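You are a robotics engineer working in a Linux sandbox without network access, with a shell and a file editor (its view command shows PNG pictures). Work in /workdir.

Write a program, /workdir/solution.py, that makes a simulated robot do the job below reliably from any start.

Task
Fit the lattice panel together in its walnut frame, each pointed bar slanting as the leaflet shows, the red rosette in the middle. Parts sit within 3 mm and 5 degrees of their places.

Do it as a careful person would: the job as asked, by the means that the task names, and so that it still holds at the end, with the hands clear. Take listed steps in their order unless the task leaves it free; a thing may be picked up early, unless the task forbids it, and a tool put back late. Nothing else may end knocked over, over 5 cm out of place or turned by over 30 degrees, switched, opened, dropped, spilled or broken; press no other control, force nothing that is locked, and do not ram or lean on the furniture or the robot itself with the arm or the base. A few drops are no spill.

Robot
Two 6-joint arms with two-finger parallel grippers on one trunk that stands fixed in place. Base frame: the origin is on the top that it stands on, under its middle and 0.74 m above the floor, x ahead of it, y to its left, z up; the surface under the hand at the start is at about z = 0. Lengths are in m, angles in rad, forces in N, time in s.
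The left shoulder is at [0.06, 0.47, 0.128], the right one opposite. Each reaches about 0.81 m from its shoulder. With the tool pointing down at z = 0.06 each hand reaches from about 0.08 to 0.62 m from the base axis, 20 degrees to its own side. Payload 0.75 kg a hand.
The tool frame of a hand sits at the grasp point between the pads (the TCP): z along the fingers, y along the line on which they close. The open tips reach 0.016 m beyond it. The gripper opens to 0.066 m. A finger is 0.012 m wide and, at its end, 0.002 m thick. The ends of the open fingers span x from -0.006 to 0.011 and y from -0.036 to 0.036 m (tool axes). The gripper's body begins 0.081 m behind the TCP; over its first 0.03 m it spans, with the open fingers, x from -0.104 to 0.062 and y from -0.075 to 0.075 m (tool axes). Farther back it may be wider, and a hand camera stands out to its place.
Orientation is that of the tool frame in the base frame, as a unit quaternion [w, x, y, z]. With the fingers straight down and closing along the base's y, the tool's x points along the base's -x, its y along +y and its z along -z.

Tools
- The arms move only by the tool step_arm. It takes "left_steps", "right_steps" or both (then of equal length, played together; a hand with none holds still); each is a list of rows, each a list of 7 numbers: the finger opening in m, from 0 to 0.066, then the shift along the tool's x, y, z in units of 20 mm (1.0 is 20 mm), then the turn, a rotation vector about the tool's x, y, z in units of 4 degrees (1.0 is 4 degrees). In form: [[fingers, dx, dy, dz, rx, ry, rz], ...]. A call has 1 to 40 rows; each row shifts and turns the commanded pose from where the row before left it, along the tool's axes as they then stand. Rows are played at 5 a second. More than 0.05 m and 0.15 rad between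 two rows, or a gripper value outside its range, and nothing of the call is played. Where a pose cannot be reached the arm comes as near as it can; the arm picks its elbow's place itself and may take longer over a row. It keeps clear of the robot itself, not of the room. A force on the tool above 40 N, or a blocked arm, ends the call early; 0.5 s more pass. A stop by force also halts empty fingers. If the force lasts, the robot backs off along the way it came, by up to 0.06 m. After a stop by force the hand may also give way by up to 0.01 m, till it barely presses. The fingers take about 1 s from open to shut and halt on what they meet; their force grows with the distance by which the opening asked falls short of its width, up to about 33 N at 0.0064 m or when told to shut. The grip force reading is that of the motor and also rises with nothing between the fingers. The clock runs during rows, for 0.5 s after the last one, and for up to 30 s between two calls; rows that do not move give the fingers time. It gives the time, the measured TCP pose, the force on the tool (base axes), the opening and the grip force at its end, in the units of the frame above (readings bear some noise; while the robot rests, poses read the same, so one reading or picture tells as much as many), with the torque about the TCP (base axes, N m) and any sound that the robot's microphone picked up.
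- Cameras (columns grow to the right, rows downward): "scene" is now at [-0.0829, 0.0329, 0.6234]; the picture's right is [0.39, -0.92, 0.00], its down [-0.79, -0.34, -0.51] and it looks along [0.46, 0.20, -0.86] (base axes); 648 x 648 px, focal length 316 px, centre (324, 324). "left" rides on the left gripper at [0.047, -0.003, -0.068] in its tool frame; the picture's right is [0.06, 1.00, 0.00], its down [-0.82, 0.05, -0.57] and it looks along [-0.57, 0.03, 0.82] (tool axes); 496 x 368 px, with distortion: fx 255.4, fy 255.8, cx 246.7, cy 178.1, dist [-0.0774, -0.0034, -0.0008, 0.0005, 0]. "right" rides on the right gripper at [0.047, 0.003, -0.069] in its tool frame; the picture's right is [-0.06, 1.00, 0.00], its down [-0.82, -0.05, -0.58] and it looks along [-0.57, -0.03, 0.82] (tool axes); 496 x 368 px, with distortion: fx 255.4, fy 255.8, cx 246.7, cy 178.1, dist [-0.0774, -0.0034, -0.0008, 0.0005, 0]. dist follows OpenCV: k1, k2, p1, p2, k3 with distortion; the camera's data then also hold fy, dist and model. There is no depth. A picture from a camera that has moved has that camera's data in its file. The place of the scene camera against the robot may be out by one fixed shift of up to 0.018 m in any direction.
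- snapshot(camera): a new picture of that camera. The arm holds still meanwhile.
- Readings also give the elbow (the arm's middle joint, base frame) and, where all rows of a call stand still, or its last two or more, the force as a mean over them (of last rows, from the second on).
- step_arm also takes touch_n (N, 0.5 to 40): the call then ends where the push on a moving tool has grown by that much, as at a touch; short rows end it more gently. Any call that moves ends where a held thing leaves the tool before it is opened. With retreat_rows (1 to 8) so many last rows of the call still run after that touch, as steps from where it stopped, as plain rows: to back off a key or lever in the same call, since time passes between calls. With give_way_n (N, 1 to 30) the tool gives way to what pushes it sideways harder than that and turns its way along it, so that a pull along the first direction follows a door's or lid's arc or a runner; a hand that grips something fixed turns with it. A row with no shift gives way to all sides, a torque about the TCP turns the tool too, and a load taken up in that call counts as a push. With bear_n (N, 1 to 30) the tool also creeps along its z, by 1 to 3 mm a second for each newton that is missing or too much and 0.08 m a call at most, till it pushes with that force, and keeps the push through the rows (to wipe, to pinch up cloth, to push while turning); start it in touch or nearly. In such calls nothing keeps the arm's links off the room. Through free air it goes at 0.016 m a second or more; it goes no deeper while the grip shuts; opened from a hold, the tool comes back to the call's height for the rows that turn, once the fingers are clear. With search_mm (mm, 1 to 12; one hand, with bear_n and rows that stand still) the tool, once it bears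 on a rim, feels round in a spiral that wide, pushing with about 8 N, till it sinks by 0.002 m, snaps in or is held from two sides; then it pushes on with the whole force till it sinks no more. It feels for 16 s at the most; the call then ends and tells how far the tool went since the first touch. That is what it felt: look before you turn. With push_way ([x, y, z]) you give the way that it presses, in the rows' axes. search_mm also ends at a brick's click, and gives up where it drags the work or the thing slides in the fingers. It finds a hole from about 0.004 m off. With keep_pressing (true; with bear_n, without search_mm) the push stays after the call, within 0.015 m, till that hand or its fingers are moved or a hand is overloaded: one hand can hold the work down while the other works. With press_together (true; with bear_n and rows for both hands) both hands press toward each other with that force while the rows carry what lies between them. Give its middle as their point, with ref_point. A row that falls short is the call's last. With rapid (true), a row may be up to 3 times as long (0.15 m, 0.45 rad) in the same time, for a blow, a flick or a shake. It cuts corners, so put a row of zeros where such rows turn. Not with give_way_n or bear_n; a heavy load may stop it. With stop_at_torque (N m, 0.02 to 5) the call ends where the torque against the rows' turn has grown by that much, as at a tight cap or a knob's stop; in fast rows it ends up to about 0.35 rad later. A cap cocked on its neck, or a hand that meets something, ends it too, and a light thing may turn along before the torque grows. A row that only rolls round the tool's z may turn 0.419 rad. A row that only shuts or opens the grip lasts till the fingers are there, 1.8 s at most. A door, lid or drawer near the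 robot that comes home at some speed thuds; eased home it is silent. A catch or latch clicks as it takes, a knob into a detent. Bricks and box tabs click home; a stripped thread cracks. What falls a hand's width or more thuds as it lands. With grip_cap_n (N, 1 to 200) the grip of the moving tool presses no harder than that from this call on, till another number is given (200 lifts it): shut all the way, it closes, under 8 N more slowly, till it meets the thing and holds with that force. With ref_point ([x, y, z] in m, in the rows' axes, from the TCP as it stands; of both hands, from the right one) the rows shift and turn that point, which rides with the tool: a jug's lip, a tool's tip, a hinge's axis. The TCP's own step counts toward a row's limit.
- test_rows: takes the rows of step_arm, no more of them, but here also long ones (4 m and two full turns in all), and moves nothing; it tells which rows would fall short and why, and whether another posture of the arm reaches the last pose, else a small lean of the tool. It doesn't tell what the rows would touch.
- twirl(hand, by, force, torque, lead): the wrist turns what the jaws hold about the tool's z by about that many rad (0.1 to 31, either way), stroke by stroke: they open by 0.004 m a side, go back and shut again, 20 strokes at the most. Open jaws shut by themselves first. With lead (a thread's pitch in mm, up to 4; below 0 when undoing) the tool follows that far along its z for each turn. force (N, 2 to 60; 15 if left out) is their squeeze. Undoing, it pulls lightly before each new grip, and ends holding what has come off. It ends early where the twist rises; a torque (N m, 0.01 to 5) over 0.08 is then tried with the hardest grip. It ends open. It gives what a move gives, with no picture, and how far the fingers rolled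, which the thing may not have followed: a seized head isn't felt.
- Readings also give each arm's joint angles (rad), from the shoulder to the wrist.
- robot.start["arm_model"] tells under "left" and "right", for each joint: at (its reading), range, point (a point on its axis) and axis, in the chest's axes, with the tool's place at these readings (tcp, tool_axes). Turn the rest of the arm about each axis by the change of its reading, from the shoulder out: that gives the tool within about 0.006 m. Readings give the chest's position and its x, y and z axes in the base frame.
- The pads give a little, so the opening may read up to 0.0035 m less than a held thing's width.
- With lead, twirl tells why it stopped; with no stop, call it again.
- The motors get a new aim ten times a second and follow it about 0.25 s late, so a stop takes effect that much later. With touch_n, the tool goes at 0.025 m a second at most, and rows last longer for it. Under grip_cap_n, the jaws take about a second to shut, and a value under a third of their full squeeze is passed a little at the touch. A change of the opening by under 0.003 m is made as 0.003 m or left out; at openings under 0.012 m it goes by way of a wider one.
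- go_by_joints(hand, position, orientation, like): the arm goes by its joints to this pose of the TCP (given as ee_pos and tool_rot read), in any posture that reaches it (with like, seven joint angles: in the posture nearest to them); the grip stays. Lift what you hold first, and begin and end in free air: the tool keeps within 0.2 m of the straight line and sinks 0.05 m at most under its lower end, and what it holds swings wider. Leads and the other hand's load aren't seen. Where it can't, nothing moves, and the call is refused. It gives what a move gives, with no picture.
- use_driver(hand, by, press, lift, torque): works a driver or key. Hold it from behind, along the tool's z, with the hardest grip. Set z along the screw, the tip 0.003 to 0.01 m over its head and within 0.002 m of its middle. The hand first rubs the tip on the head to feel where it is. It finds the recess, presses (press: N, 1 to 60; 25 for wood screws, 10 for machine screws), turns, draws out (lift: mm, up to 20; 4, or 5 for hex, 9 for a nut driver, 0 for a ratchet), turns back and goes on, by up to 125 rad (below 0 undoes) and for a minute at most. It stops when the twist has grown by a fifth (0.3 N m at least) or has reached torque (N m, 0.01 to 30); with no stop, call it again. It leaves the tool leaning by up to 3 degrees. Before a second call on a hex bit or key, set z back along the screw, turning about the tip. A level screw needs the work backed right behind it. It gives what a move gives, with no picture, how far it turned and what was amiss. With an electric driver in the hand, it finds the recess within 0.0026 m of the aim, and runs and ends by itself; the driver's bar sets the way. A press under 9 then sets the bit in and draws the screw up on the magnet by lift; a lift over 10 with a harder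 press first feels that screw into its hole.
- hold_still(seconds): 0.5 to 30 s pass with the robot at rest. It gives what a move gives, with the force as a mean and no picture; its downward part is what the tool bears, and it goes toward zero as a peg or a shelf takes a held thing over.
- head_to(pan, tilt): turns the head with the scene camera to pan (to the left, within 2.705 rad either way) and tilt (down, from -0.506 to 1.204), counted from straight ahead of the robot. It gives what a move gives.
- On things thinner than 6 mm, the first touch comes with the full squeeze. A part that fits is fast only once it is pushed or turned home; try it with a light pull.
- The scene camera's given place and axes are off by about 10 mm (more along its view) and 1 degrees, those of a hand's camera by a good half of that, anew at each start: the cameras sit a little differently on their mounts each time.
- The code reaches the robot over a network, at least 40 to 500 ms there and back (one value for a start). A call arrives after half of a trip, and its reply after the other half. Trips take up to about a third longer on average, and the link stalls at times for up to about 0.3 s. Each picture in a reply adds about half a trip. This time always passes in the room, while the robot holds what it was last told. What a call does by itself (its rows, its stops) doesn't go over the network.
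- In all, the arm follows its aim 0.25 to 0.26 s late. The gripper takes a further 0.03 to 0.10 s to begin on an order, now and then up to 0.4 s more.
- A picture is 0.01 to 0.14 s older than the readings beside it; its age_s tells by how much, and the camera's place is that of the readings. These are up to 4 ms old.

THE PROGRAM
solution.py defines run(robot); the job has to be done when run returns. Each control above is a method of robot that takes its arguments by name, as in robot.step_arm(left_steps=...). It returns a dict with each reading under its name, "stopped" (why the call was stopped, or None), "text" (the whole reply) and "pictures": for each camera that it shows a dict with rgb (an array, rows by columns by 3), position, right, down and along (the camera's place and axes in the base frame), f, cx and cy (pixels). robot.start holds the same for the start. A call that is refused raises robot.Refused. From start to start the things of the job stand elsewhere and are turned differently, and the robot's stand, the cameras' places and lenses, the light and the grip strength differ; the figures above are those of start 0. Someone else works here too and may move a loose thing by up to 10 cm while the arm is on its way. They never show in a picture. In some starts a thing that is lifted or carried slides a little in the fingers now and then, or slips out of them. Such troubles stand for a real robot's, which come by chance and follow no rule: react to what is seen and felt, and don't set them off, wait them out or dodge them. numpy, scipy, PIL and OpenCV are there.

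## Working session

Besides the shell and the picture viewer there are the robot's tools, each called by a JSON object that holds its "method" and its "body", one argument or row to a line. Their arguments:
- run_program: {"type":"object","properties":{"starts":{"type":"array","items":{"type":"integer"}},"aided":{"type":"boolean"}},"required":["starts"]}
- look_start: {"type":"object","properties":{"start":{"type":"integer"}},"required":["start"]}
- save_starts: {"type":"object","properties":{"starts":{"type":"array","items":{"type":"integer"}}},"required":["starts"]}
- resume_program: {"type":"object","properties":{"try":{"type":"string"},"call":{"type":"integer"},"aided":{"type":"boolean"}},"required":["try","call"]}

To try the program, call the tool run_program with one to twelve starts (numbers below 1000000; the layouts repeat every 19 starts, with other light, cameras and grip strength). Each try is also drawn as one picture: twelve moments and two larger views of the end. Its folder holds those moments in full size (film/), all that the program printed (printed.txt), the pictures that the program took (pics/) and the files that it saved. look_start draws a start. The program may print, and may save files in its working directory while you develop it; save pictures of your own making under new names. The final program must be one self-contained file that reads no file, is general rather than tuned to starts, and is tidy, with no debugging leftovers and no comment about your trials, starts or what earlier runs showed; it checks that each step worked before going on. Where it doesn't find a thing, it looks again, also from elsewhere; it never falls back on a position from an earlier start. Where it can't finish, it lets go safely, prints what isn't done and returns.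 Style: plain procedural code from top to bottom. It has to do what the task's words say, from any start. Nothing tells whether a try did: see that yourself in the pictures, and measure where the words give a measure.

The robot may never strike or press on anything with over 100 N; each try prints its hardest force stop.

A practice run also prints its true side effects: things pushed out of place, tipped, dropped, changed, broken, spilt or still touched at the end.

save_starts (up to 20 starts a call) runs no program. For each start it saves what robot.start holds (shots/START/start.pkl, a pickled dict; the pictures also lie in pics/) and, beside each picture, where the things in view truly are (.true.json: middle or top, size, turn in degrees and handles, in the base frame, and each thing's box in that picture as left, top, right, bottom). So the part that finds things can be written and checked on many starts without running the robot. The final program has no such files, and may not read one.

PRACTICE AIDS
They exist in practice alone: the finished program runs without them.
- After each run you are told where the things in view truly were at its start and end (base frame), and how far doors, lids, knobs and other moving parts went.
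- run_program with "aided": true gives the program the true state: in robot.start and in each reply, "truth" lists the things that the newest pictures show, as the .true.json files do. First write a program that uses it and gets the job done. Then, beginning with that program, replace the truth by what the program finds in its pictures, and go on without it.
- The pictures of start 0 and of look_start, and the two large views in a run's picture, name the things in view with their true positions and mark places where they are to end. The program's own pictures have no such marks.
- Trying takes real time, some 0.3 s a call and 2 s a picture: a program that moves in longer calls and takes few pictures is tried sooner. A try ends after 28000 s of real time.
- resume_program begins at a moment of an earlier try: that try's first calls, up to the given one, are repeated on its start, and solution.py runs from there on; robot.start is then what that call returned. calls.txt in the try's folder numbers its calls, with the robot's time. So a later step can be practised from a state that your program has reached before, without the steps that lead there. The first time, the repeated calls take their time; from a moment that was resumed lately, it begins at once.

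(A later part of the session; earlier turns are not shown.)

View /workdir/runs/006_start0/film.png

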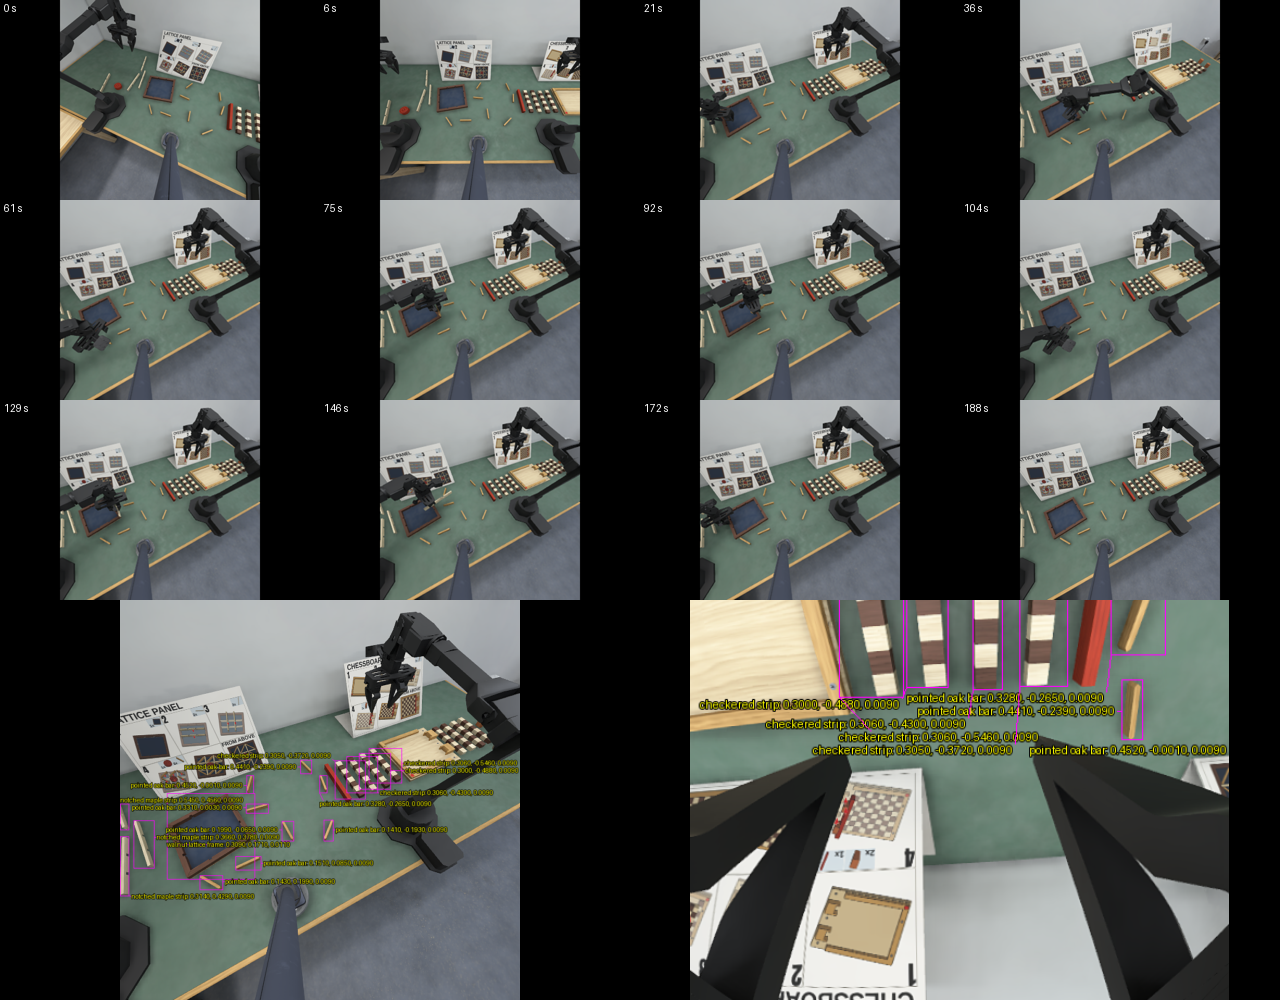

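```bash
cd /workdir; ls; wc -l src/*.py e3.py; cat src/a_vision.py
```

```text
cal.pkl
dbg.py
e1.py
e2.py
e3.py
explib.py
fits.pkl
kin.py
mont.py
pics
runs
shots
solution.py
src
start0
t1.out
t1.py
t10.py
t11.py
t2.py
t3.py
t4.py
t5.py
t6.py
t7.py
t8.py
t9.py
v
  329 src/a_vision.py
  114 src/b_find.py
  232 src/c_arm.py
  116 src/d_survey.py
  309 src/vis0.py
   54 src/x_debug.py
  124 e3.py
 1278 total
import cv2
import numpy as np
from scipy.optimize import least_squares
from scipy.spatial.transform import Rotation

MAT, FELT, WALNUT, MAPLE, OAK, RED, BLACK, WHITE = range(8)
# per material: mean and spread of ln(R/G), ln(B/G) and ln(brightness / the mat's brightness)
COLOURS = np.array([
    [-0.14, -0.125, -0.15, 0.045, 0.045, 0.40],
    [-0.13, 0.19, -0.55, 0.06, 0.08, 0.35],
    [0.25, -0.15, -0.55, 0.075, 0.07, 0.55],
    [0.04, -0.17, 0.30, 0.05, 0.065, 0.30],
    [0.18, -0.46, -0.05, 0.07, 0.11, 0.42],
    [0.85, -0.25, -0.45, 0.28, 0.16, 0.50],
    [-0.02, -0.02, -1.30, 0.05, 0.06, 0.45],
    [-0.02, 0.00, 0.25, 0.04, 0.045, 0.35]])


def turn(v):
    return cv2.Rodrigues(np.array(v, float))[0]


def turn_of(R):
    return Rotation.from_matrix(R).as_rotvec()


def squared(axes):
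    return Rotation.from_matrix(np.array(axes).T).as_matrix()


def placed(p, R=None):
    T = np.eye(4)
    T[:3, 3] = p
    if R is not None:
        T[:3, :3] = R
    return T


def flat(x, y, z, yaw):
    return placed([x, y, z], turn([0, 0, yaw]))


def yaw_of(T):
    return np.arctan2(T[1, 0], T[0, 0])


def wrapped(angle, period=2 * np.pi):
    return (angle + period / 2) % period - period / 2


def inv(T):
    return placed(-T[:3, :3].T @ T[:3, 3], T[:3, :3].T)


def apply(T, P):
    return np.asarray(P, float) @ T[:3, :3].T + T[:3, 3]


def twist(d):
    return placed(d[:3], turn(d[3:]))


def twist_of(T):
    return np.r_[T[:3, 3], turn_of(T[:3, :3])]


def prism(outline, z0, z1, material):
    """A convex upright prism as planes (normal, offset); the outline runs anticlockwise."""
    a = np.array(outline, float)
    d = np.roll(a, -1, 0) - a
    n = np.c_[d[:, 1], -d[:, 0]] / np.linalg.norm(d, axis=1)[:, None]
    planes = np.c_[n, np.zeros(len(a)), (n * a).sum(1)]
    return np.vstack([planes, [0, 0, 1, z1], [0, 0, -1, -z0]]), material


def box(x0, x1, y0, y1, z0, z1, material):
    return prism([(x0, y0), (x1, y0), (x1, y1), (x0, y1)], z0, z1, material)


def rim(outline, z, closed=True):
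    pts = [(x, y, z) for x, y in outline]
    return list(zip(pts, pts[1:] + pts[:1] if closed else pts[1:]))


def posts(outline, z0, z1):
    return [((x, y, z0), (x, y, z1)) for x, y in outline]


def shape(solids, edges, spacing=0.002):
    """A model to track: its solids and points spread along its edges."""
    points, tangents, ids = [], [], []
    for k, (a, b) in enumerate(edges):
        a, b = np.array(a, float), np.array(b, float)
        length = np.linalg.norm(b - a)
        n = max(2, round(length / spacing)) if length > 0.003 else 1
        points.append(a + (b - a) * ((np.arange(n) + 0.5) / n)[:, None])
        tangents.append(np.tile((b - a) / n, (n, 1)))
        ids += [k] * n
    return dict(solids=solids, points=np.vstack(points), tangents=np.vstack(tangents), ids=np.array(ids), edges=edges)


def frame_shape(OUT=0.1077, IN=0.09215, POCKET=0.0971, SLOT=0.0045, PITCH=0.032, TOP=0.022, FLOOR=0.0063):
    solids, edges = [box(-IN, IN, -IN, IN, 0, FLOOR, FELT)], []
    line = [(IN, -IN)]
    for c in (-PITCH, PITCH):
        line += [(IN, c - SLOT), (POCKET, c - SLOT), (POCKET, c + SLOT), (IN, c + SLOT)]
    line.append((IN, IN))
    for k in range(4):
        Q = turn([0, 0, k * np.pi / 2])
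        side = [box(POCKET, OUT, -OUT, OUT, 0, TOP, WALNUT), box(IN, POCKET, -IN, IN, 0, FLOOR, FELT)]
        for a, b in ((-POCKET, -PITCH - SLOT), (-PITCH + SLOT, PITCH - SLOT), (PITCH + SLOT, POCKET)):
            side.append(box(IN, POCKET, a, b, 0, TOP, WALNUT))
        solids += [(np.c_[p[:, :3] @ Q.T, p[:, 3]], m) for p, m in side]
        outer = [(OUT, -OUT), (OUT, OUT)]
        lines = rim(line, TOP, False) + rim(line, FLOOR, False) + posts(line[1:-1], FLOOR, TOP)
        lines += rim(outer, TOP, False) + posts(outer[:1], 0, TOP)
        edges += [(Q @ a, Q @ b) for a, b in lines]
    return shape(solids, edges)


def strip_shape(notch_up, L=0.0965, W=0.004, H=0.009, PITCH=0.032, NOTCH=0.0048):
    s = 1 if notch_up else -1
    solids = [box(-L, L, -W, W, *sorted((0, -s * H)), MAPLE)]
    profile = [(-L, -s * H), (-L, s * H)]
    for a, b in ((-L, -PITCH - NOTCH), (-PITCH + NOTCH, PITCH - NOTCH), (PITCH + NOTCH, L)):
        solids.append(box(a, b, -W, W, *sorted((0, s * H)), MAPLE))
    for c in (-PITCH, PITCH):
        profile += [(c - NOTCH, s * H), (c - NOTCH, 0), (c + NOTCH, 0), (c + NOTCH, s * H)]
    profile += [(L, s * H), (L, -s * H)]
    edges = [((x, -W, z), (x, W, z)) for x, z in profile if abs(x) == L]
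    for y in (-W, W):
        pts = [(x, y, z) for x, z in profile]
        edges += list(zip(pts, pts[1:] + pts[:1]))
    return shape(solids, edges)


def bar_shape(L=0.039, W=0.004, H=0.009, TIP=0.0043):
    outline = [(-L, 0), (TIP - L, -W), (L - TIP, -W), (L, 0), (L - TIP, W), (TIP - L, W)]
    return shape([prism(outline, -H, H, OAK)], rim(outline, H) + rim(outline, -H) + posts(outline, -H, H), 0.0015)


def rosette_shape(R=0.0275, H=0.013):
    ring = [(R * np.cos(a), R * np.sin(a)) for a in np.arange(48) * np.pi / 24]
    return shape([prism(ring, -H, H, RED)], rim(ring, H) + rim(ring, -H))


def colour_features(rgb):
    ln = np.log(rgb + 8)
    return np.stack([ln[..., 0] - ln[..., 1], ln[..., 2] - ln[..., 1], np.log(rgb.mean(-1) + 8)], -1)


def mat_colour(features):
    """The colour features of the green mat in a picture, or None if it shows too little of it."""
    F = features[::2, ::2].reshape(-1, 3)
    F = F[(F[:, 0] < -0.03) & (F[:, 1] < 0.0) & (F[:, 0] + F[:, 1] < -0.14) & (F[:, 2] > 4.0)]
    if len(F) < 1500:
        return None
    return np.r_[np.median(F[:, :2], 0), np.percentile(F[:, 2], 70)]


def camera_pose(pic):
    return placed(pic['position'], squared([pic['right'], pic['down'], pic['along']]))


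def make_view(pic, mat=None):
    """A picture freed of distortion, with the likelihood of each material at each pixel."""
    rgb = pic['rgb'].astype(np.float32)
    f, cx, cy = pic['f'], pic['cx'] - 0.5, pic['cy'] - 0.5
    valid = np.ones(rgb.shape[:2], np.uint8)
    if 'dist' in pic:
        K = np.array([[f, 0, cx], [0, pic['fy'], cy], [0, 0, 1]])
        cx, cy, size = cx + 35, cy + 25, (rgb.shape[1] + 70, rgb.shape[0] + 50)
        maps = cv2.initUndistortRectifyMap(K, np.array(pic['dist'], float), None,
                                           np.array([[f, 0, cx], [0, f, cy], [0, 0, 1]]), size, cv2.CV_32FC1)
        rgb = np.clip(cv2.remap(rgb, *maps, cv2.INTER_CUBIC), 0, 255)
        valid = cv2.erode(cv2.remap(valid, *maps, cv2.INTER_NEAREST), np.ones((5, 5), np.uint8))
    features = colour_features(cv2.GaussianBlur(rgb, (0, 0), 0.9))
    seen = mat_colour(features)
    mat = seen if seen is not None else mat if mat is not None else np.r_[COLOURS[MAT, :2], 5.0]
    F = (features - (mat - [*COLOURS[MAT, :2], 0])).astype(np.float32)
    grain = (2.0 / np.exp(features[..., 2]))[..., None] ** 2 * np.float32([1, 1, 0])
    score = []
    for c in COLOURS.astype(np.float32):
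        var = c[3:] ** 2 + grain
        score.append(-3.5 * np.log1p(((F - c[:3]) ** 2 / var).sum(-1) / 4) - 0.5 * np.log(var[..., 0] * var[..., 1] * var[..., 2]))
    score = np.exp(np.stack(score, -1))
    likely = score / score.sum(-1, keepdims=True) * valid[..., None]
    return dict(rgb=rgb, likely=likely.astype(np.float32), valid=valid, f=f, c=np.array([cx, cy]), mat=mat, T=camera_pose(pic))


def pixels(view, P):
    X = apply(inv(view['T']), P)
    return X[..., :2] / np.maximum(X[..., 2:], 1e-3) * view['f'] + view['c']


def rays(view, uv):
    d = np.concatenate([(uv - view['c']) / view['f'], np.ones(uv.shape[:-1] + (1,))], -1) @ view['T'][:3, :3].T
    return d / np.linalg.norm(d, axis=-1, keepdims=True)


def on_plane(view, uv, z):
    d = rays(view, np.asarray(uv, float))
    return view['T'][:3, 3] + d * ((z - view['T'][2, 3]) / np.minimum(d[..., 2], -1e-3))[..., None]


def sample(image, uv):
    uv = uv.astype(np.float32)
    flat_uv = uv.reshape(-1, uv.shape[-2], 2)
    parts = [cv2.remap(np.ascontiguousarray(image[..., k:k + 4]), flat_uv, None, cv2.INTER_LINEAR) for k in range(0, image.shape[2], 4)]
    return np.concatenate([p.reshape(uv.shape[:-1] + (-1,)) for p in parts], -1)


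def cast(bodies, origin, dirs):
    """Distance, material and surface normal of what each ray meets first; the mat if nothing else."""
    dist = np.full(len(dirs), 9.0)
    material = np.full(len(dirs), MAT)
    normal = np.tile([0, 0, 1.0], (len(dirs), 1))
    for body in bodies:
        R = body['T'][:3, :3]
        o, d = (origin - body['T'][:3, 3]) @ R, dirs @ R
        radius = np.linalg.norm(body['shape']['points'], axis=1).max() + 0.003
        near = np.flatnonzero(o @ o - (d @ o) ** 2 < radius ** 2)
        d = d[near].T
        for planes, m in body['shape']['solids']:
            slope = planes[:, :3] @ d
            t = (planes[:, 3] - planes[:, :3] @ o)[:, None] / np.where(slope == 0, 1e-12, slope)
            entering = np.where(slope < 0, t, -9)
            t0 = entering.max(0, initial=-9)
            hit = (t0 > 0) & (t0 < np.where(slope < 0, 9, t).min(0, initial=9)) & (t0 < dist[near] - 1e-6)
            k = near[hit]
            dist[k], material[k] = t0[hit], m
            normal[k] = planes[entering[:, hit].argmax(0), :3] @ R.T
    return dist, material, normal


def visible_edges(view, bodies):
    """The models' edge points that the view should show, with the materials on their two sides."""
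    tracked = [k for k, b in enumerate(bodies) if 'sigma' in b]
    owner = np.concatenate([np.full(len(bodies[k]['shape']['points']), k) for k in tracked])
    local = np.vstack([bodies[k]['shape']['points'] for k in tracked])
    ids = np.concatenate([bodies[k]['shape']['ids'] for k in tracked])
    P = np.vstack([apply(bodies[k]['T'], bodies[k]['shape']['points']) for k in tracked])
    step = np.vstack([bodies[k]['shape']['tangents'] @ bodies[k]['T'][:3, :3].T for k in tracked])
    uv = pixels(view, P)
    along = pixels(view, P + step) - uv
    span = np.linalg.norm(along, axis=1)
    h, w = view['valid'].shape
    origin = view['T'][:3, 3]
    ok = (uv > 3).all(1) & (uv < [w - 4, h - 4]).all(1) & ((P - origin) @ view['T'][:3, 2] > 0.02) & (span > 0.3)
    k = np.flatnonzero(ok)
    k = k[cast(bodies, origin, rays(view, uv[k]))[0] > np.linalg.norm(P[k] - origin, axis=1) - 4e-4]
    n = np.c_[-along[k, 1], along[k, 0]] / span[k, None]
    probes = uv[k, None] + n[:, None] * np.array([-3, -0.4, 0.4, 3])[:, None]
    _, material, normal = cast(bodies, origin, rays(view, probes).reshape(-1, 3))
    material, up = material.reshape(-1, 4), normal[:, 2].reshape(-1, 4) > 0.7
    plain = (material[:, 0] == material[:, 1]) & (material[:, 2] == material[:, 3])
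    sharp = (up[:, 0] == up[:, 1]) & (up[:, 2] == up[:, 3])
    good = plain & ((material[:, 1] != material[:, 2]) | (sharp & (up[:, 1] != up[:, 2])))
    weight = np.minimum(span[k] / 4, 1) * np.where(sharp, 1, 0.15)
    k = k[good]
    return dict(owner=owner[k], local=local[k], uv=uv[k], n=n[good], a=material[good, 1], b=material[good, 2],
                rising=np.where(up[good, 2], 1, -1), weight=weight[good], ids=ids[k], index=k)


def find_edges(view, e, reach):
    """For each expected edge point, the offset in pixels to the real edge, whether there is one, and whether a finger hides it."""
    s = np.arange(-reach - 4, reach + 4.1, 0.5)
    uv = e['uv'][:, None] + e['n'][:, None] * s[:, None]
    side = np.c_[e['n'][:, 1], -e['n'][:, 0]][:, None]
    rgb = (sample(view['rgb'], uv - side) + sample(view['rgb'], uv) + sample(view['rgb'], uv + side)) / 3
    likely = sample(view['likely'], uv)
    rows = np.arange(len(uv))
    pa, pb = likely[rows, :, e['a']], likely[rows, :, e['b']]
    match = np.sqrt((pa[:, :-16] + pa[:, 3:-13]) * (pb[:, 16:] + pb[:, 13:-3])) / 2
    change = (rgb[:, 10:-6] - rgb[:, 6:-10]) / np.sqrt(rgb[:, 8:-8].mean(-1, keepdims=True) + 20)
    same = e['a'] == e['b']
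    strength = np.where(same[:, None], change.sum(-1) * e['rising'][:, None] / 1.7, np.linalg.norm(change, axis=-1))
    score = match * np.minimum(strength, 1 + 0.2 * strength) * (1 - 0.35 * (s[8:-8] / reach) ** 2)
    best = score.argmax(1)
    found = (match[rows, best] > 0.4) & (strength[rows, best] > np.where(same, 1.2, 0.9)) & (best > 0) & (best < score.shape[1] - 1)
    window = rgb[rows[:, None], best[:, None] + np.arange(2, 15)]
    towards = window[:, -3:].mean(1) - window[:, :3].mean(1)
    slope = np.maximum((np.diff(window, axis=1) * towards[:, None]).sum(-1), 0) ** 2 + 1e-9
    offset = s[8:-8][best] + (slope * np.arange(-2.75, 2.8, 0.5)).sum(1) / slope.sum(1)
    middle = likely[:, len(s) // 2 - 5:len(s) // 2 + 6]
    hidden = (middle[..., BLACK] + 1 - middle.sum(-1)).max(1) > 0.5
    return offset, found, hidden


def fit(view, bodies, reaches=(12, 6, 3, 2)):
    """Moves the bodies, each within its sigma, until their edges lie on the picture's. Those that ride also move with the first.
    Each gets its support: the share of its edges in sight that were met."""
    sigma = np.concatenate([b.get('sigma', np.zeros(6)) for b in bodies])
    rides = np.array([b.get('rides', False) for b in bodies])
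    x, free = np.zeros(len(sigma)), sigma > 0
    for b in bodies:
        b.update(support=0.0, met=0.0)
    for reach in reaches:
        e = visible_edges(view, bodies)
        if len(e['uv']) < 5:
            return None
        offset, found, hidden = find_edges(view, e, reach)
        target = e['uv'] + e['n'] * offset[:, None]
        for tolerance in (reach, reach * 0.6, reach * 0.35, reach * 0.25):
            Ts = inv(view['T']) @ np.array([b['T'] for b in bodies])
            X = np.einsum('nij,nj->ni', Ts[e['owner'], :3, :3], e['local']) + Ts[e['owner'], :3, 3]
            error = ((target - X[:, :2] / X[:, 2:] * view['f'] - view['c']) * e['n']).sum(1)
            g = view['f'] / X[:, 2:] * np.c_[e['n'], -(e['n'] * X[:, :2]).sum(1) / X[:, 2]]
            J = np.zeros((len(X), len(sigma)))
            for k, T in enumerate(Ts):
                moved = (e['owner'] == k) | (rides[e['owner']] & (k == 0))
                J[moved, 6 * k:6 * k + 6] = np.c_[g[moved] @ T[:3, :3], np.cross(X[moved] - T[:3, 3], g[moved]) @ T[:3, :3]]
            J = J[:, free] * sigma[free]
            weight = found * e['weight'] / (1 + (error / tolerance) ** 2) ** 2 / (0.35 + 0.1 * reach) ** 2
            H = J.T @ (J * weight[:, None]) + np.eye(free.sum())
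            d = np.zeros(len(sigma))
            d[free] = np.linalg.solve(H, J.T @ (weight * error) - x[free] / sigma[free]) * sigma[free]
            x += d
            carry = bodies[0]['T'] @ twist(d[:6]) @ inv(bodies[0]['T'])
            for k, b in enumerate(bodies):
                b['T'] = (carry @ b['T'] if rides[k] else b['T']) @ twist(d[6 * k:6 * k + 6])
    e.update(error=error, found=found, good=found & (np.abs(error) < 1.1), hidden=hidden)
    cov = np.zeros((len(sigma), len(sigma)))
    cov[np.ix_(free, free)] = np.linalg.inv(H) * np.outer(sigma[free], sigma[free])
    for k, b in enumerate(bodies):
        weight = e['weight'] * (e['owner'] == k)
        met = weight[e['good']].sum()
        b.update(met=met, support=met / (weight[e['good'] | ~hidden].sum() + 1), cov=cov[6 * k:6 * k + 6, 6 * k:6 * k + 6])
    return e
```

```bash
cd /workdir; cat src/b_find.py src/c_arm.py
```

```text
# ---------------------------------------------------------------- finding things

SHAPES = dict(frame=frame_shape(), lower=strip_shape(True), upper=strip_shape(False), bar=bar_shape(), rosette=rosette_shape())
# per kind: materials, half length, half width and height
OUTLINES = dict(frame=([WALNUT], 0.1077, 0.1077, 0.022), strip=([MAPLE, WHITE], 0.0965, 0.004, 0.018),
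                bar=([OAK], 0.037, 0.004, 0.018), rosette=([RED], 0.0275, 0.0275, 0.026))
LEAN = 0.364
TABLE = (np.array([0.33, 0.0]), np.array([0.36, 0.8]))


def table_grid(centre, half, cell):
    xs, ys = (c + np.arange(-h, h + cell / 2, cell) for c, h in zip(centre, np.broadcast_to(half, 2)))
    return np.stack(np.meshgrid(xs, ys, 0.0, indexing='ij'), -1)[:, :, 0]


def seen_at(view, P):
    """The likelihood of each material where the view shows these points; all zero outside the picture."""
    ahead = (P - view['T'][:3, 3]) @ view['T'][:3, 2] > 0.02
    return sample(view['likely'], np.where(ahead[..., None], pixels(view, P), -9))


def outline_masks(kind, yaw, cell):
    """From above: the inside of a thing, a band along its sides and the spots beyond its ends."""
    _, length, width, _ = OUTLINES[kind]
    n = int(np.ceil((np.hypot(length, width) + 0.014) / cell))
    x, y = np.meshgrid(np.arange(-n, n + 1) * cell, np.arange(-n, n + 1) * cell, indexing='ij')
    u, v = np.abs(x * np.cos(yaw) + y * np.sin(yaw)), np.abs(y * np.cos(yaw) - x * np.sin(yaw))
    if kind == 'frame':
        off = np.abs(np.maximum(u, v) - 0.1) - 0.0077
    elif kind == 'rosette':
        off = np.hypot(u, v) - length
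    else:
        off = np.maximum(u - length, v - width)
    band = (off > 0.005) & (off < 0.011)
    masks = [off < -0.001, band, band & (v < width) if width < length else band]
    return [m.astype(np.float32) / m.sum() for m in masks]


def find_things(view, kind, centre, half, cell, least=0.5):
    """Places (score, pose) where the view shows a thing of this kind standing on the table, the best first."""
    materials, length, width, height = OUTLINES[kind]
    grid = table_grid(centre, np.add(half, length), cell)
    levels = np.stack([seen_at(view, grid + [0, 0, height * k]) for k in (0.3 if kind == 'frame' else 0.15, 0.5, 0.85)])
    hidden = 1 - levels.sum(-1) + levels[..., BLACK]
    solid = (levels[..., materials].sum(-1) + 0.45 * hidden).min(0)
    ground = (levels[..., MAT] + levels[..., FELT] + 0.45 * hidden).max(0)
    beside = solid if kind == 'frame' else (solid + 1 - ground) / 2
    yaws = np.radians(dict(frame=np.arange(-45, 45, 3), strip=np.arange(-90, 90, 2.5), bar=np.arange(-90, 90, 6), rosette=[0])[kind])
    scores = []
    for yaw in yaws:
        inside, band, ends = outline_masks(kind, yaw, cell)
        scores.append(cv2.filter2D(solid, -1, inside - 0.3 * ends, borderType=cv2.BORDER_CONSTANT) - 0.8 * cv2.filter2D(beside, -1, band))
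    scores = np.array(scores)
    best, which = scores.max(0), scores.argmax(0)
    best[(np.abs(grid[..., :2] - centre) > half).any(-1)] = 0
    found = []
    while best.max() > least and len(found) < 12:
        at = np.unravel_index(best.argmax(), best.shape)
        T = flat(*grid[at][:2], 0 if kind == 'frame' else height / 2, yaws[which[at]])
        found.append((best[at], T))
        best[(np.abs(apply(inv(T), grid)[..., :2]) < [length + 0.012, width + 0.009]).all(-1)] = 0
    return found


def find_easels(views):
    """For each y of the table, the x from which on a leaflet or the wall stands on it, leaning back."""
    grid = table_grid(*TABLE, 0.004)
    covered = np.zeros(grid.shape[:2], np.uint8)
    for view in views:
        levels = np.stack([seen_at(view, grid + [LEAN * z, 0, z]) for z in np.arange(0.002, 0.16, 0.013)])
        paper = levels[..., MAPLE] + levels[..., WHITE]
        here = (paper[0] > 0.5) & (paper.mean(0) > 0.3) & (levels[..., MAT].max(0) < 0.5) & (grid[..., 0] > 0.3)
        covered |= cv2.morphologyEx(here.astype(np.uint8), cv2.MORPH_OPEN, np.ones((1, 9), np.uint8))
    covered[-1] = 1
    foot = covered.argmax(0)
    foot = cv2.morphologyEx(foot.astype(np.uint8)[None], cv2.MORPH_OPEN, np.ones((1, 25), np.uint8))[0]
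    free = (np.arange(len(grid))[:, None] < foot).astype(np.uint8)
    distance = (cv2.distanceTransform(free, cv2.DIST_L2, 5) - cv2.distanceTransform(1 - free, cv2.DIST_L2, 5)) * 0.004
    return dict(y=grid[0, :, 1], x=grid[foot, 0, 0], corner=grid[0, 0, :2], distance=distance)


def easel_distance(easels, P):
    cells = np.rint((np.stack([P[..., 0] - LEAN * P[..., 2], P[..., 1]], -1) - easels['corner']) / 0.004).astype(int)
    cells = np.clip(cells, 0, np.array(easels['distance'].shape) - 1)
    return np.maximum(easels['distance'][cells[..., 0], cells[..., 1]], P[..., 2] - 0.28)


def read_slants(view, easels):
    """The leaflet's view from above: per cell, row by row, how clearly its bar rises (+) or falls (-) to the right."""
    ys, zs = np.arange(0.7, -0.5, -0.001), np.arange(0.2, -0.02, -0.001)
    foot = np.interp(ys, easels['y'], cv2.medianBlur(easels['x'].astype(np.float32)[None], 5)[0])
    uv = pixels(view, np.stack(np.broadcast_arrays(foot + LEAN * zs[:, None], ys, zs[:, None]), -1))
    likely = sample(view['likely'], uv)
    dark = (likely[..., [WALNUT, FELT, OAK, RED]].sum(-1) > 0.5).astype(np.uint8)
    panel = None
    for contour in cv2.findContours(dark, cv2.RETR_EXTERNAL, cv2.CHAIN_APPROX_NONE)[0]:
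        (u, v), size, angle = rect = cv2.minAreaRect(contour)
        square = 60 < min(size) and max(size) < min(140, 1.25 * min(size)) and cv2.contourArea(contour) > 0.85 * size[0] * size[1]
        if square and abs(wrapped(angle, 90)) < 9 and likely[int(v), int(u), RED] > 0.5:
            panel = contour[:, 0]
    if panel is None:
        return None
    rim_px = uv[panel[:, 1], panel[:, 0]].astype(np.float32)
    corners = rim_px[[(panel @ d).argmax() for d in ([-1, -1], [1, -1], [1, 1], [-1, 1])]]
    centre = corners.mean(0)
    corners = centre + (corners - centre) * np.sqrt(cv2.contourArea(rim_px) / cv2.contourArea(corners))
    to_picture = cv2.getPerspectiveTransform(np.float32([[-1, -1], [1, -1], [1, 1], [-1, 1]]) * np.float32(0.1077), np.float32(corners))
    steps = np.r_[-0.02:-0.007:6j, 0.007:0.02:6j]
    cells = np.array([(c, r) for r in (-0.064, 0, 0.064) for c in (-0.064, 0, 0.064)])
    lines = cells[:, None, None] + np.array([[1, -1], [1, 1]])[:, None] * steps[:, None]
    red = sample(view['rgb'], cv2.perspectiveTransform(lines.reshape(-1, len(steps), 2), to_picture))[..., 0].reshape(9, 2, -1).mean(-1)
    return np.log(red[:, 0] / red[:, 1]).reshape(3, 3)


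# ---------------------------------------------------------------- the arms

JOINTS = [0, 1, 3, 4, 5, 6]
FRICTION = np.array([4, 10, 6.5, 2.5, 3, 4]) * 1e-3
OPEN = 0.066
TRAVEL = 0.08
DOWN = np.diag([1.0, -1.0, -1.0])
HAND = np.array([(x, y, z) for z in (-0.081, -0.111) for x, y in
                 ((-0.104, -0.03), (-0.104, 0.03), (-0.03, -0.075), (-0.03, 0.075), (0.035, -0.075), (0.035, 0.075), (0.062, 0))]
                + [(0, y, z) for y, z in ((-0.03, 0.01), (0.03, 0.01), (-0.05, -0.04), (0.05, -0.04))]
                + [(0.06, 0, -0.06), (-0.104, 0, -0.15)] + [(x, y, -0.2) for x in (-0.045, 0.045) for y in (-0.045, 0.045)])


def make_arm(start, hand):
    model = start['arm_model'][hand]
    chest = placed(start['chest position'], squared(start['chest axes']))
    axes = np.array(model['axis'])[JOINTS] @ chest[:3, :3].T
    home = chest @ placed(model['tcp'], squared(model['tool_axes']))
    at = np.array(model['at'])[JOINTS]
    return dict(hand=hand, at=at, read=at, home=home, aim=home, limits=np.array(model['range'])[JOINTS],
                axes=axes / np.linalg.norm(axes, axis=1)[:, None], points=apply(chest, np.array(model['point'])[JOINTS]),
                mount=inv(home) @ camera_pose(start['pictures'][hand]), errors=np.zeros(12), sag=np.zeros(6), way=np.zeros(6),
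                opening=OPEN, width=start[hand + '_gripper_width'], load=np.zeros((0, 3)), parked=False)


def forward(arm, q, jacobian=False):
    R, t = np.eye(3), np.zeros(3)
    axes, points = np.zeros((6, 3)), np.zeros((6, 3))
    for j in range(6):
        axes[j], points[j] = R @ arm['axes'][j], R @ arm['points'][j] + t
        S = turn(axes[j] * (q[j] - arm['at'][j]))
        R, t = S @ R, S @ (t - points[j]) + points[j]
    T = placed(t, R) @ arm['home']
    return (T, np.c_[np.cross(axes, T[:3, 3] - points), axes].T) if jacobian else T


def gap(A, B):
    """The shift and the turn from pose A to pose B, in base axes."""
    return np.r_[B[:3, 3] - A[:3, 3], turn_of(B[:3, :3] @ A[:3, :3].T)]


def solve(arm, T, q):
    q = np.array(q, float)
    for _ in range(15):
        now, J = forward(arm, q, True)
        error = gap(now, T)
        if np.abs(error).max() < 2e-5:
            return q
        step = np.linalg.solve(J.T @ J + 1e-6 * np.eye(6), J.T @ error)
        q += step * min(1, 0.5 / np.abs(step).max())
    return None


def wrist_reach(arm, T):
    return np.linalg.norm(apply(T, [0, 0, -0.2]) - arm['points'][1])


def posture(arm, T):
    """The joint angles, elbow up, that put the tool at T with some room to spare; None if there are none."""
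    if not 0.15 < wrist_reach(arm, T) < 0.592:
        return None
    out = apply(T, [0, 0, -0.2]) - arm['points'][1]
    side, bearing = np.sign(arm['axes'][0, 2]), np.arctan2(out[1], out[0])
    spread, rise = np.arccos(np.linalg.norm(out) / 0.607), np.arctan2(out[2], np.hypot(*out[:2]))
    q = np.array([side * bearing, 1.37 - rise - spread, 0.2 + 2 * spread, 0, np.pi / 2 + rise - spread, 0])
    now, J = forward(arm, q, True)
    q[5] = np.sign(J[5, 5]) * wrapped(yaw_of(T) - yaw_of(now))
    q = solve(arm, T, q)
    if q is None:
        return None
    q[5] = wrapped(q[5] - arm['errors'][5]) + arm['errors'][5]
    room = np.minimum(q - arm['errors'][:6] - arm['limits'][:, 0], arm['limits'][:, 1] - q + arm['errors'][:6])
    return q if room.min() > 0.09 and q[4] > 0.2 else None


def joints(arm):
    return arm['read'] + arm['errors'][:6]


def tool(arm):
    return forward(arm, joints(arm))


def true_camera(arm, read, errors):
    return forward(arm, read + errors[:6]) @ arm['mount'] @ twist(errors[6:])


def take_reading(job, reply):
    for hand, arm in job['arms'].items():
        q = np.array(reply[hand + '_joint angles'])[JOINTS]
        T, J = forward(arm, q, True)
        arm['read'] = q + np.linalg.pinv(J[:3]) @ (reply[hand + '_ee_pos'] - T[:3, 3])
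        arm['width'] = reply[hand + '_gripper_width']


def look(job, arm):
    picture = job['robot'].snapshot(camera=arm['hand'])['pictures'][arm['hand']]
    view = make_view(picture, arm.get('mat'))
    read = solve(arm, view['T'] @ inv(arm['mount']), arm['read'])
    arm.update(mat=view['mat'], read=arm['read'] if read is None else read)
    view['T'] = true_camera(arm, arm['read'], arm['errors'])
    return view


def follow(job, arm, path, opening=None, touching=False):
    """Takes the arm through these joint angles, a row each, aiming past the joints' friction. False if it was stopped."""
    arm['opening'] = arm['opening'] if opening is None else opening
    arm['parked'] = False
    first = last = joints(arm)
    rows = []
    for q in path:
        moves = np.abs(q - last) > 0.0012
        arm['way'], last = np.where(moves, np.sign(q - last), arm['way']), np.where(moves, q, last)
        asked = q - arm['errors'][:6] - arm['sag'] + arm['way'] * FRICTION
        aim = forward(arm, asked)
        step = twist_of(inv(arm['aim']) @ aim)
        n = int(max(np.linalg.norm(step[:3]) / 0.048, np.linalg.norm(step[3:]) / 0.145)) + 1
        for k in range(n):
            shift = turn(-step[3:] * k / n) @ step[:3] / n
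            rows.append([float(v) for v in (arm['opening'], *shift / 0.02, *step[3:] / n / np.radians(4))])
        arm['aim'] = aim
    for k in range(0, len(rows), 40):
        reply = job['robot'].step_arm(**{arm['hand'] + '_steps': rows[k:k + 40]})
        take_reading(job, reply)
        if reply['stopped'] or 'out of reach' in reply['text']:
            arm.update(aim=forward(arm, arm['read']), way=np.zeros(6))
            return False
    if not touching:
        lag = arm['read'] - asked
        trust = np.clip(np.abs(joints(arm) - first) / 0.01, 0, 0.8)
        arm['sag'] = np.clip(arm['sag'] + trust * (lag + arm['way'] * FRICTION - arm['sag']), lag - FRICTION, lag + FRICTION)
    return True


def between(A, B, t):
    d = gap(A, B) * t
    return placed(A[:3, 3] + d[:3], turn(d[3:]) @ A[:3, :3])


def glide(job, arm, poses, opening=None, touching=False, pace=0.02):
    """Takes the tool in straight lines through these poses, by pace a row at the most."""
    path, A = [joints(arm)], tool(arm)
    for B in poses:
        d = gap(A, B)
        n = int(max(np.linalg.norm(d[:3]), 0.15 * np.linalg.norm(d[3:])) / pace) + 1
        for k in range(1, n + 1):
            path.append(solve(arm, between(A, B, k / n), path[-1]))
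            if path[-1] is None:
                return False
        A = B
    return follow(job, arm, path[1:], opening, touching)


def settle(job, arm, T, within=0.001, tries=4):
    """Corrects the tool's pose until the readings put it at T."""
    for _ in range(tries):
        error = gap(tool(arm), T)
        if max(np.linalg.norm(error[:3]), 0.1 * np.linalg.norm(error[3:])) < within:
            return True
        if not glide(job, arm, [T]):
            return False
    return np.linalg.norm(gap(tool(arm), T)[:3]) < 0.004


def grip(job, arm, opening, rows=1):
    """Moves the fingers alone."""
    arm['opening'] = opening
    take_reading(job, job['robot'].step_arm(**{arm['hand'] + '_steps': [[opening, 0, 0, 0, 0, 0, 0]] * rows}))


def raised(T, height):
    return placed([0, 0, height]) @ T


def clearance(job, arm, T, load=None):
    """How far the hand at T, with what it holds, stays from the leaflets, the trunk and the arms' bases."""
    P = apply(T, np.vstack([HAND, arm['load'] if load is None else load]))
    room = min(easel_distance(job['easels'], P).min(), (np.hypot(P[:, 0], P[:, 1]) - np.where(P[:, 2] < 0.09, 0.055, 0.04)).min())
    for other in job['arms'].values():
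        off = np.linalg.norm(P[:, :2] - other['points'][1, :2], axis=1)
        room = min(room, np.maximum(off - np.where(P[:, 2] < 0.03, 0.1, 0.07), P[:, 2] - 0.17).min())
    return room


def spread_out(arm, stops):
    path = []
    for a, b in zip(stops, stops[1:]):
        speed = forward(arm, (a + b) / 2, True)[1] @ (b - a)
        n = int(max(np.linalg.norm(speed[:3]) / 0.035, np.linalg.norm(speed[3:]) / 0.125)) + 1
        path += [a + (b - a) * k / n for k in range(1, n + 1)]
    return path


def travel(job, arm, T, opening=None):
    """Takes the tool to T above the things on the table, by the shortest way round that stays clear."""
    for other in job['arms'].values():
        if other is not arm and not other['parked'] and not park(job, other):
            return False
    return swing(job, arm, T, opening)


def swing(job, arm, T, opening=None):
    now = tool(arm)
    if now[2, 3] < TRAVEL - 0.015 and not glide(job, arm, [raised(now, TRAVEL - now[2, 3])]):
        return False
    a, b, goal = joints(arm), posture(arm, raised(T, max(0, TRAVEL - T[2, 3]))), posture(arm, T)
    if b is None or goal is None:
        return False
    ways = [[a, b], [a, np.r_[a[:5], b[5]], b], [a, np.r_[b[:5], a[5]], b]]
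    for radius in (0.44, 0.36, 0.28):
        tucked = posture(arm, placed(np.r_[arm['points'][1, :2] + [radius, 0], max(now[2, 3], TRAVEL + 0.01)], turn([0, 0, np.pi]) @ DOWN))
        via = [[np.r_[waist, tucked[1:5], roll] for roll in (a[5], b[5])] for waist in (a[0], b[0])]
        ways += [[a, via[0][0], via[1][1], b], [a, via[0][0], via[0][1], via[1][1], b], [a, via[0][0], via[1][0], via[1][1], b]]
    best = None
    for stops in ways:
        path = spread_out(arm, stops + [goal])
        poses = [forward(arm, q) for q in path]
        room = np.array([min(clearance(job, arm, P), P[2, 3] - min(TRAVEL, T[2, 3]) + 0.04) for P in poses])
        cost = len(path) + 3000 * np.maximum(0.02 - room, 0).max() + 300 * np.maximum(0.02 - room, 0).sum()
        if best is None or cost < best[0]:
            best = cost, path
        if room.min() > 0.02 and stops is ways[0]:
            break
    return follow(job, arm, best[1], opening)


def park(job, arm):
    T = placed(np.r_[arm['points'][1, :2] + [0.27, 0], 0.27], turn([0, 0, np.pi]) @ DOWN)
    arm['parked'] = swing(job, arm, T)
    return arm['parked']
```

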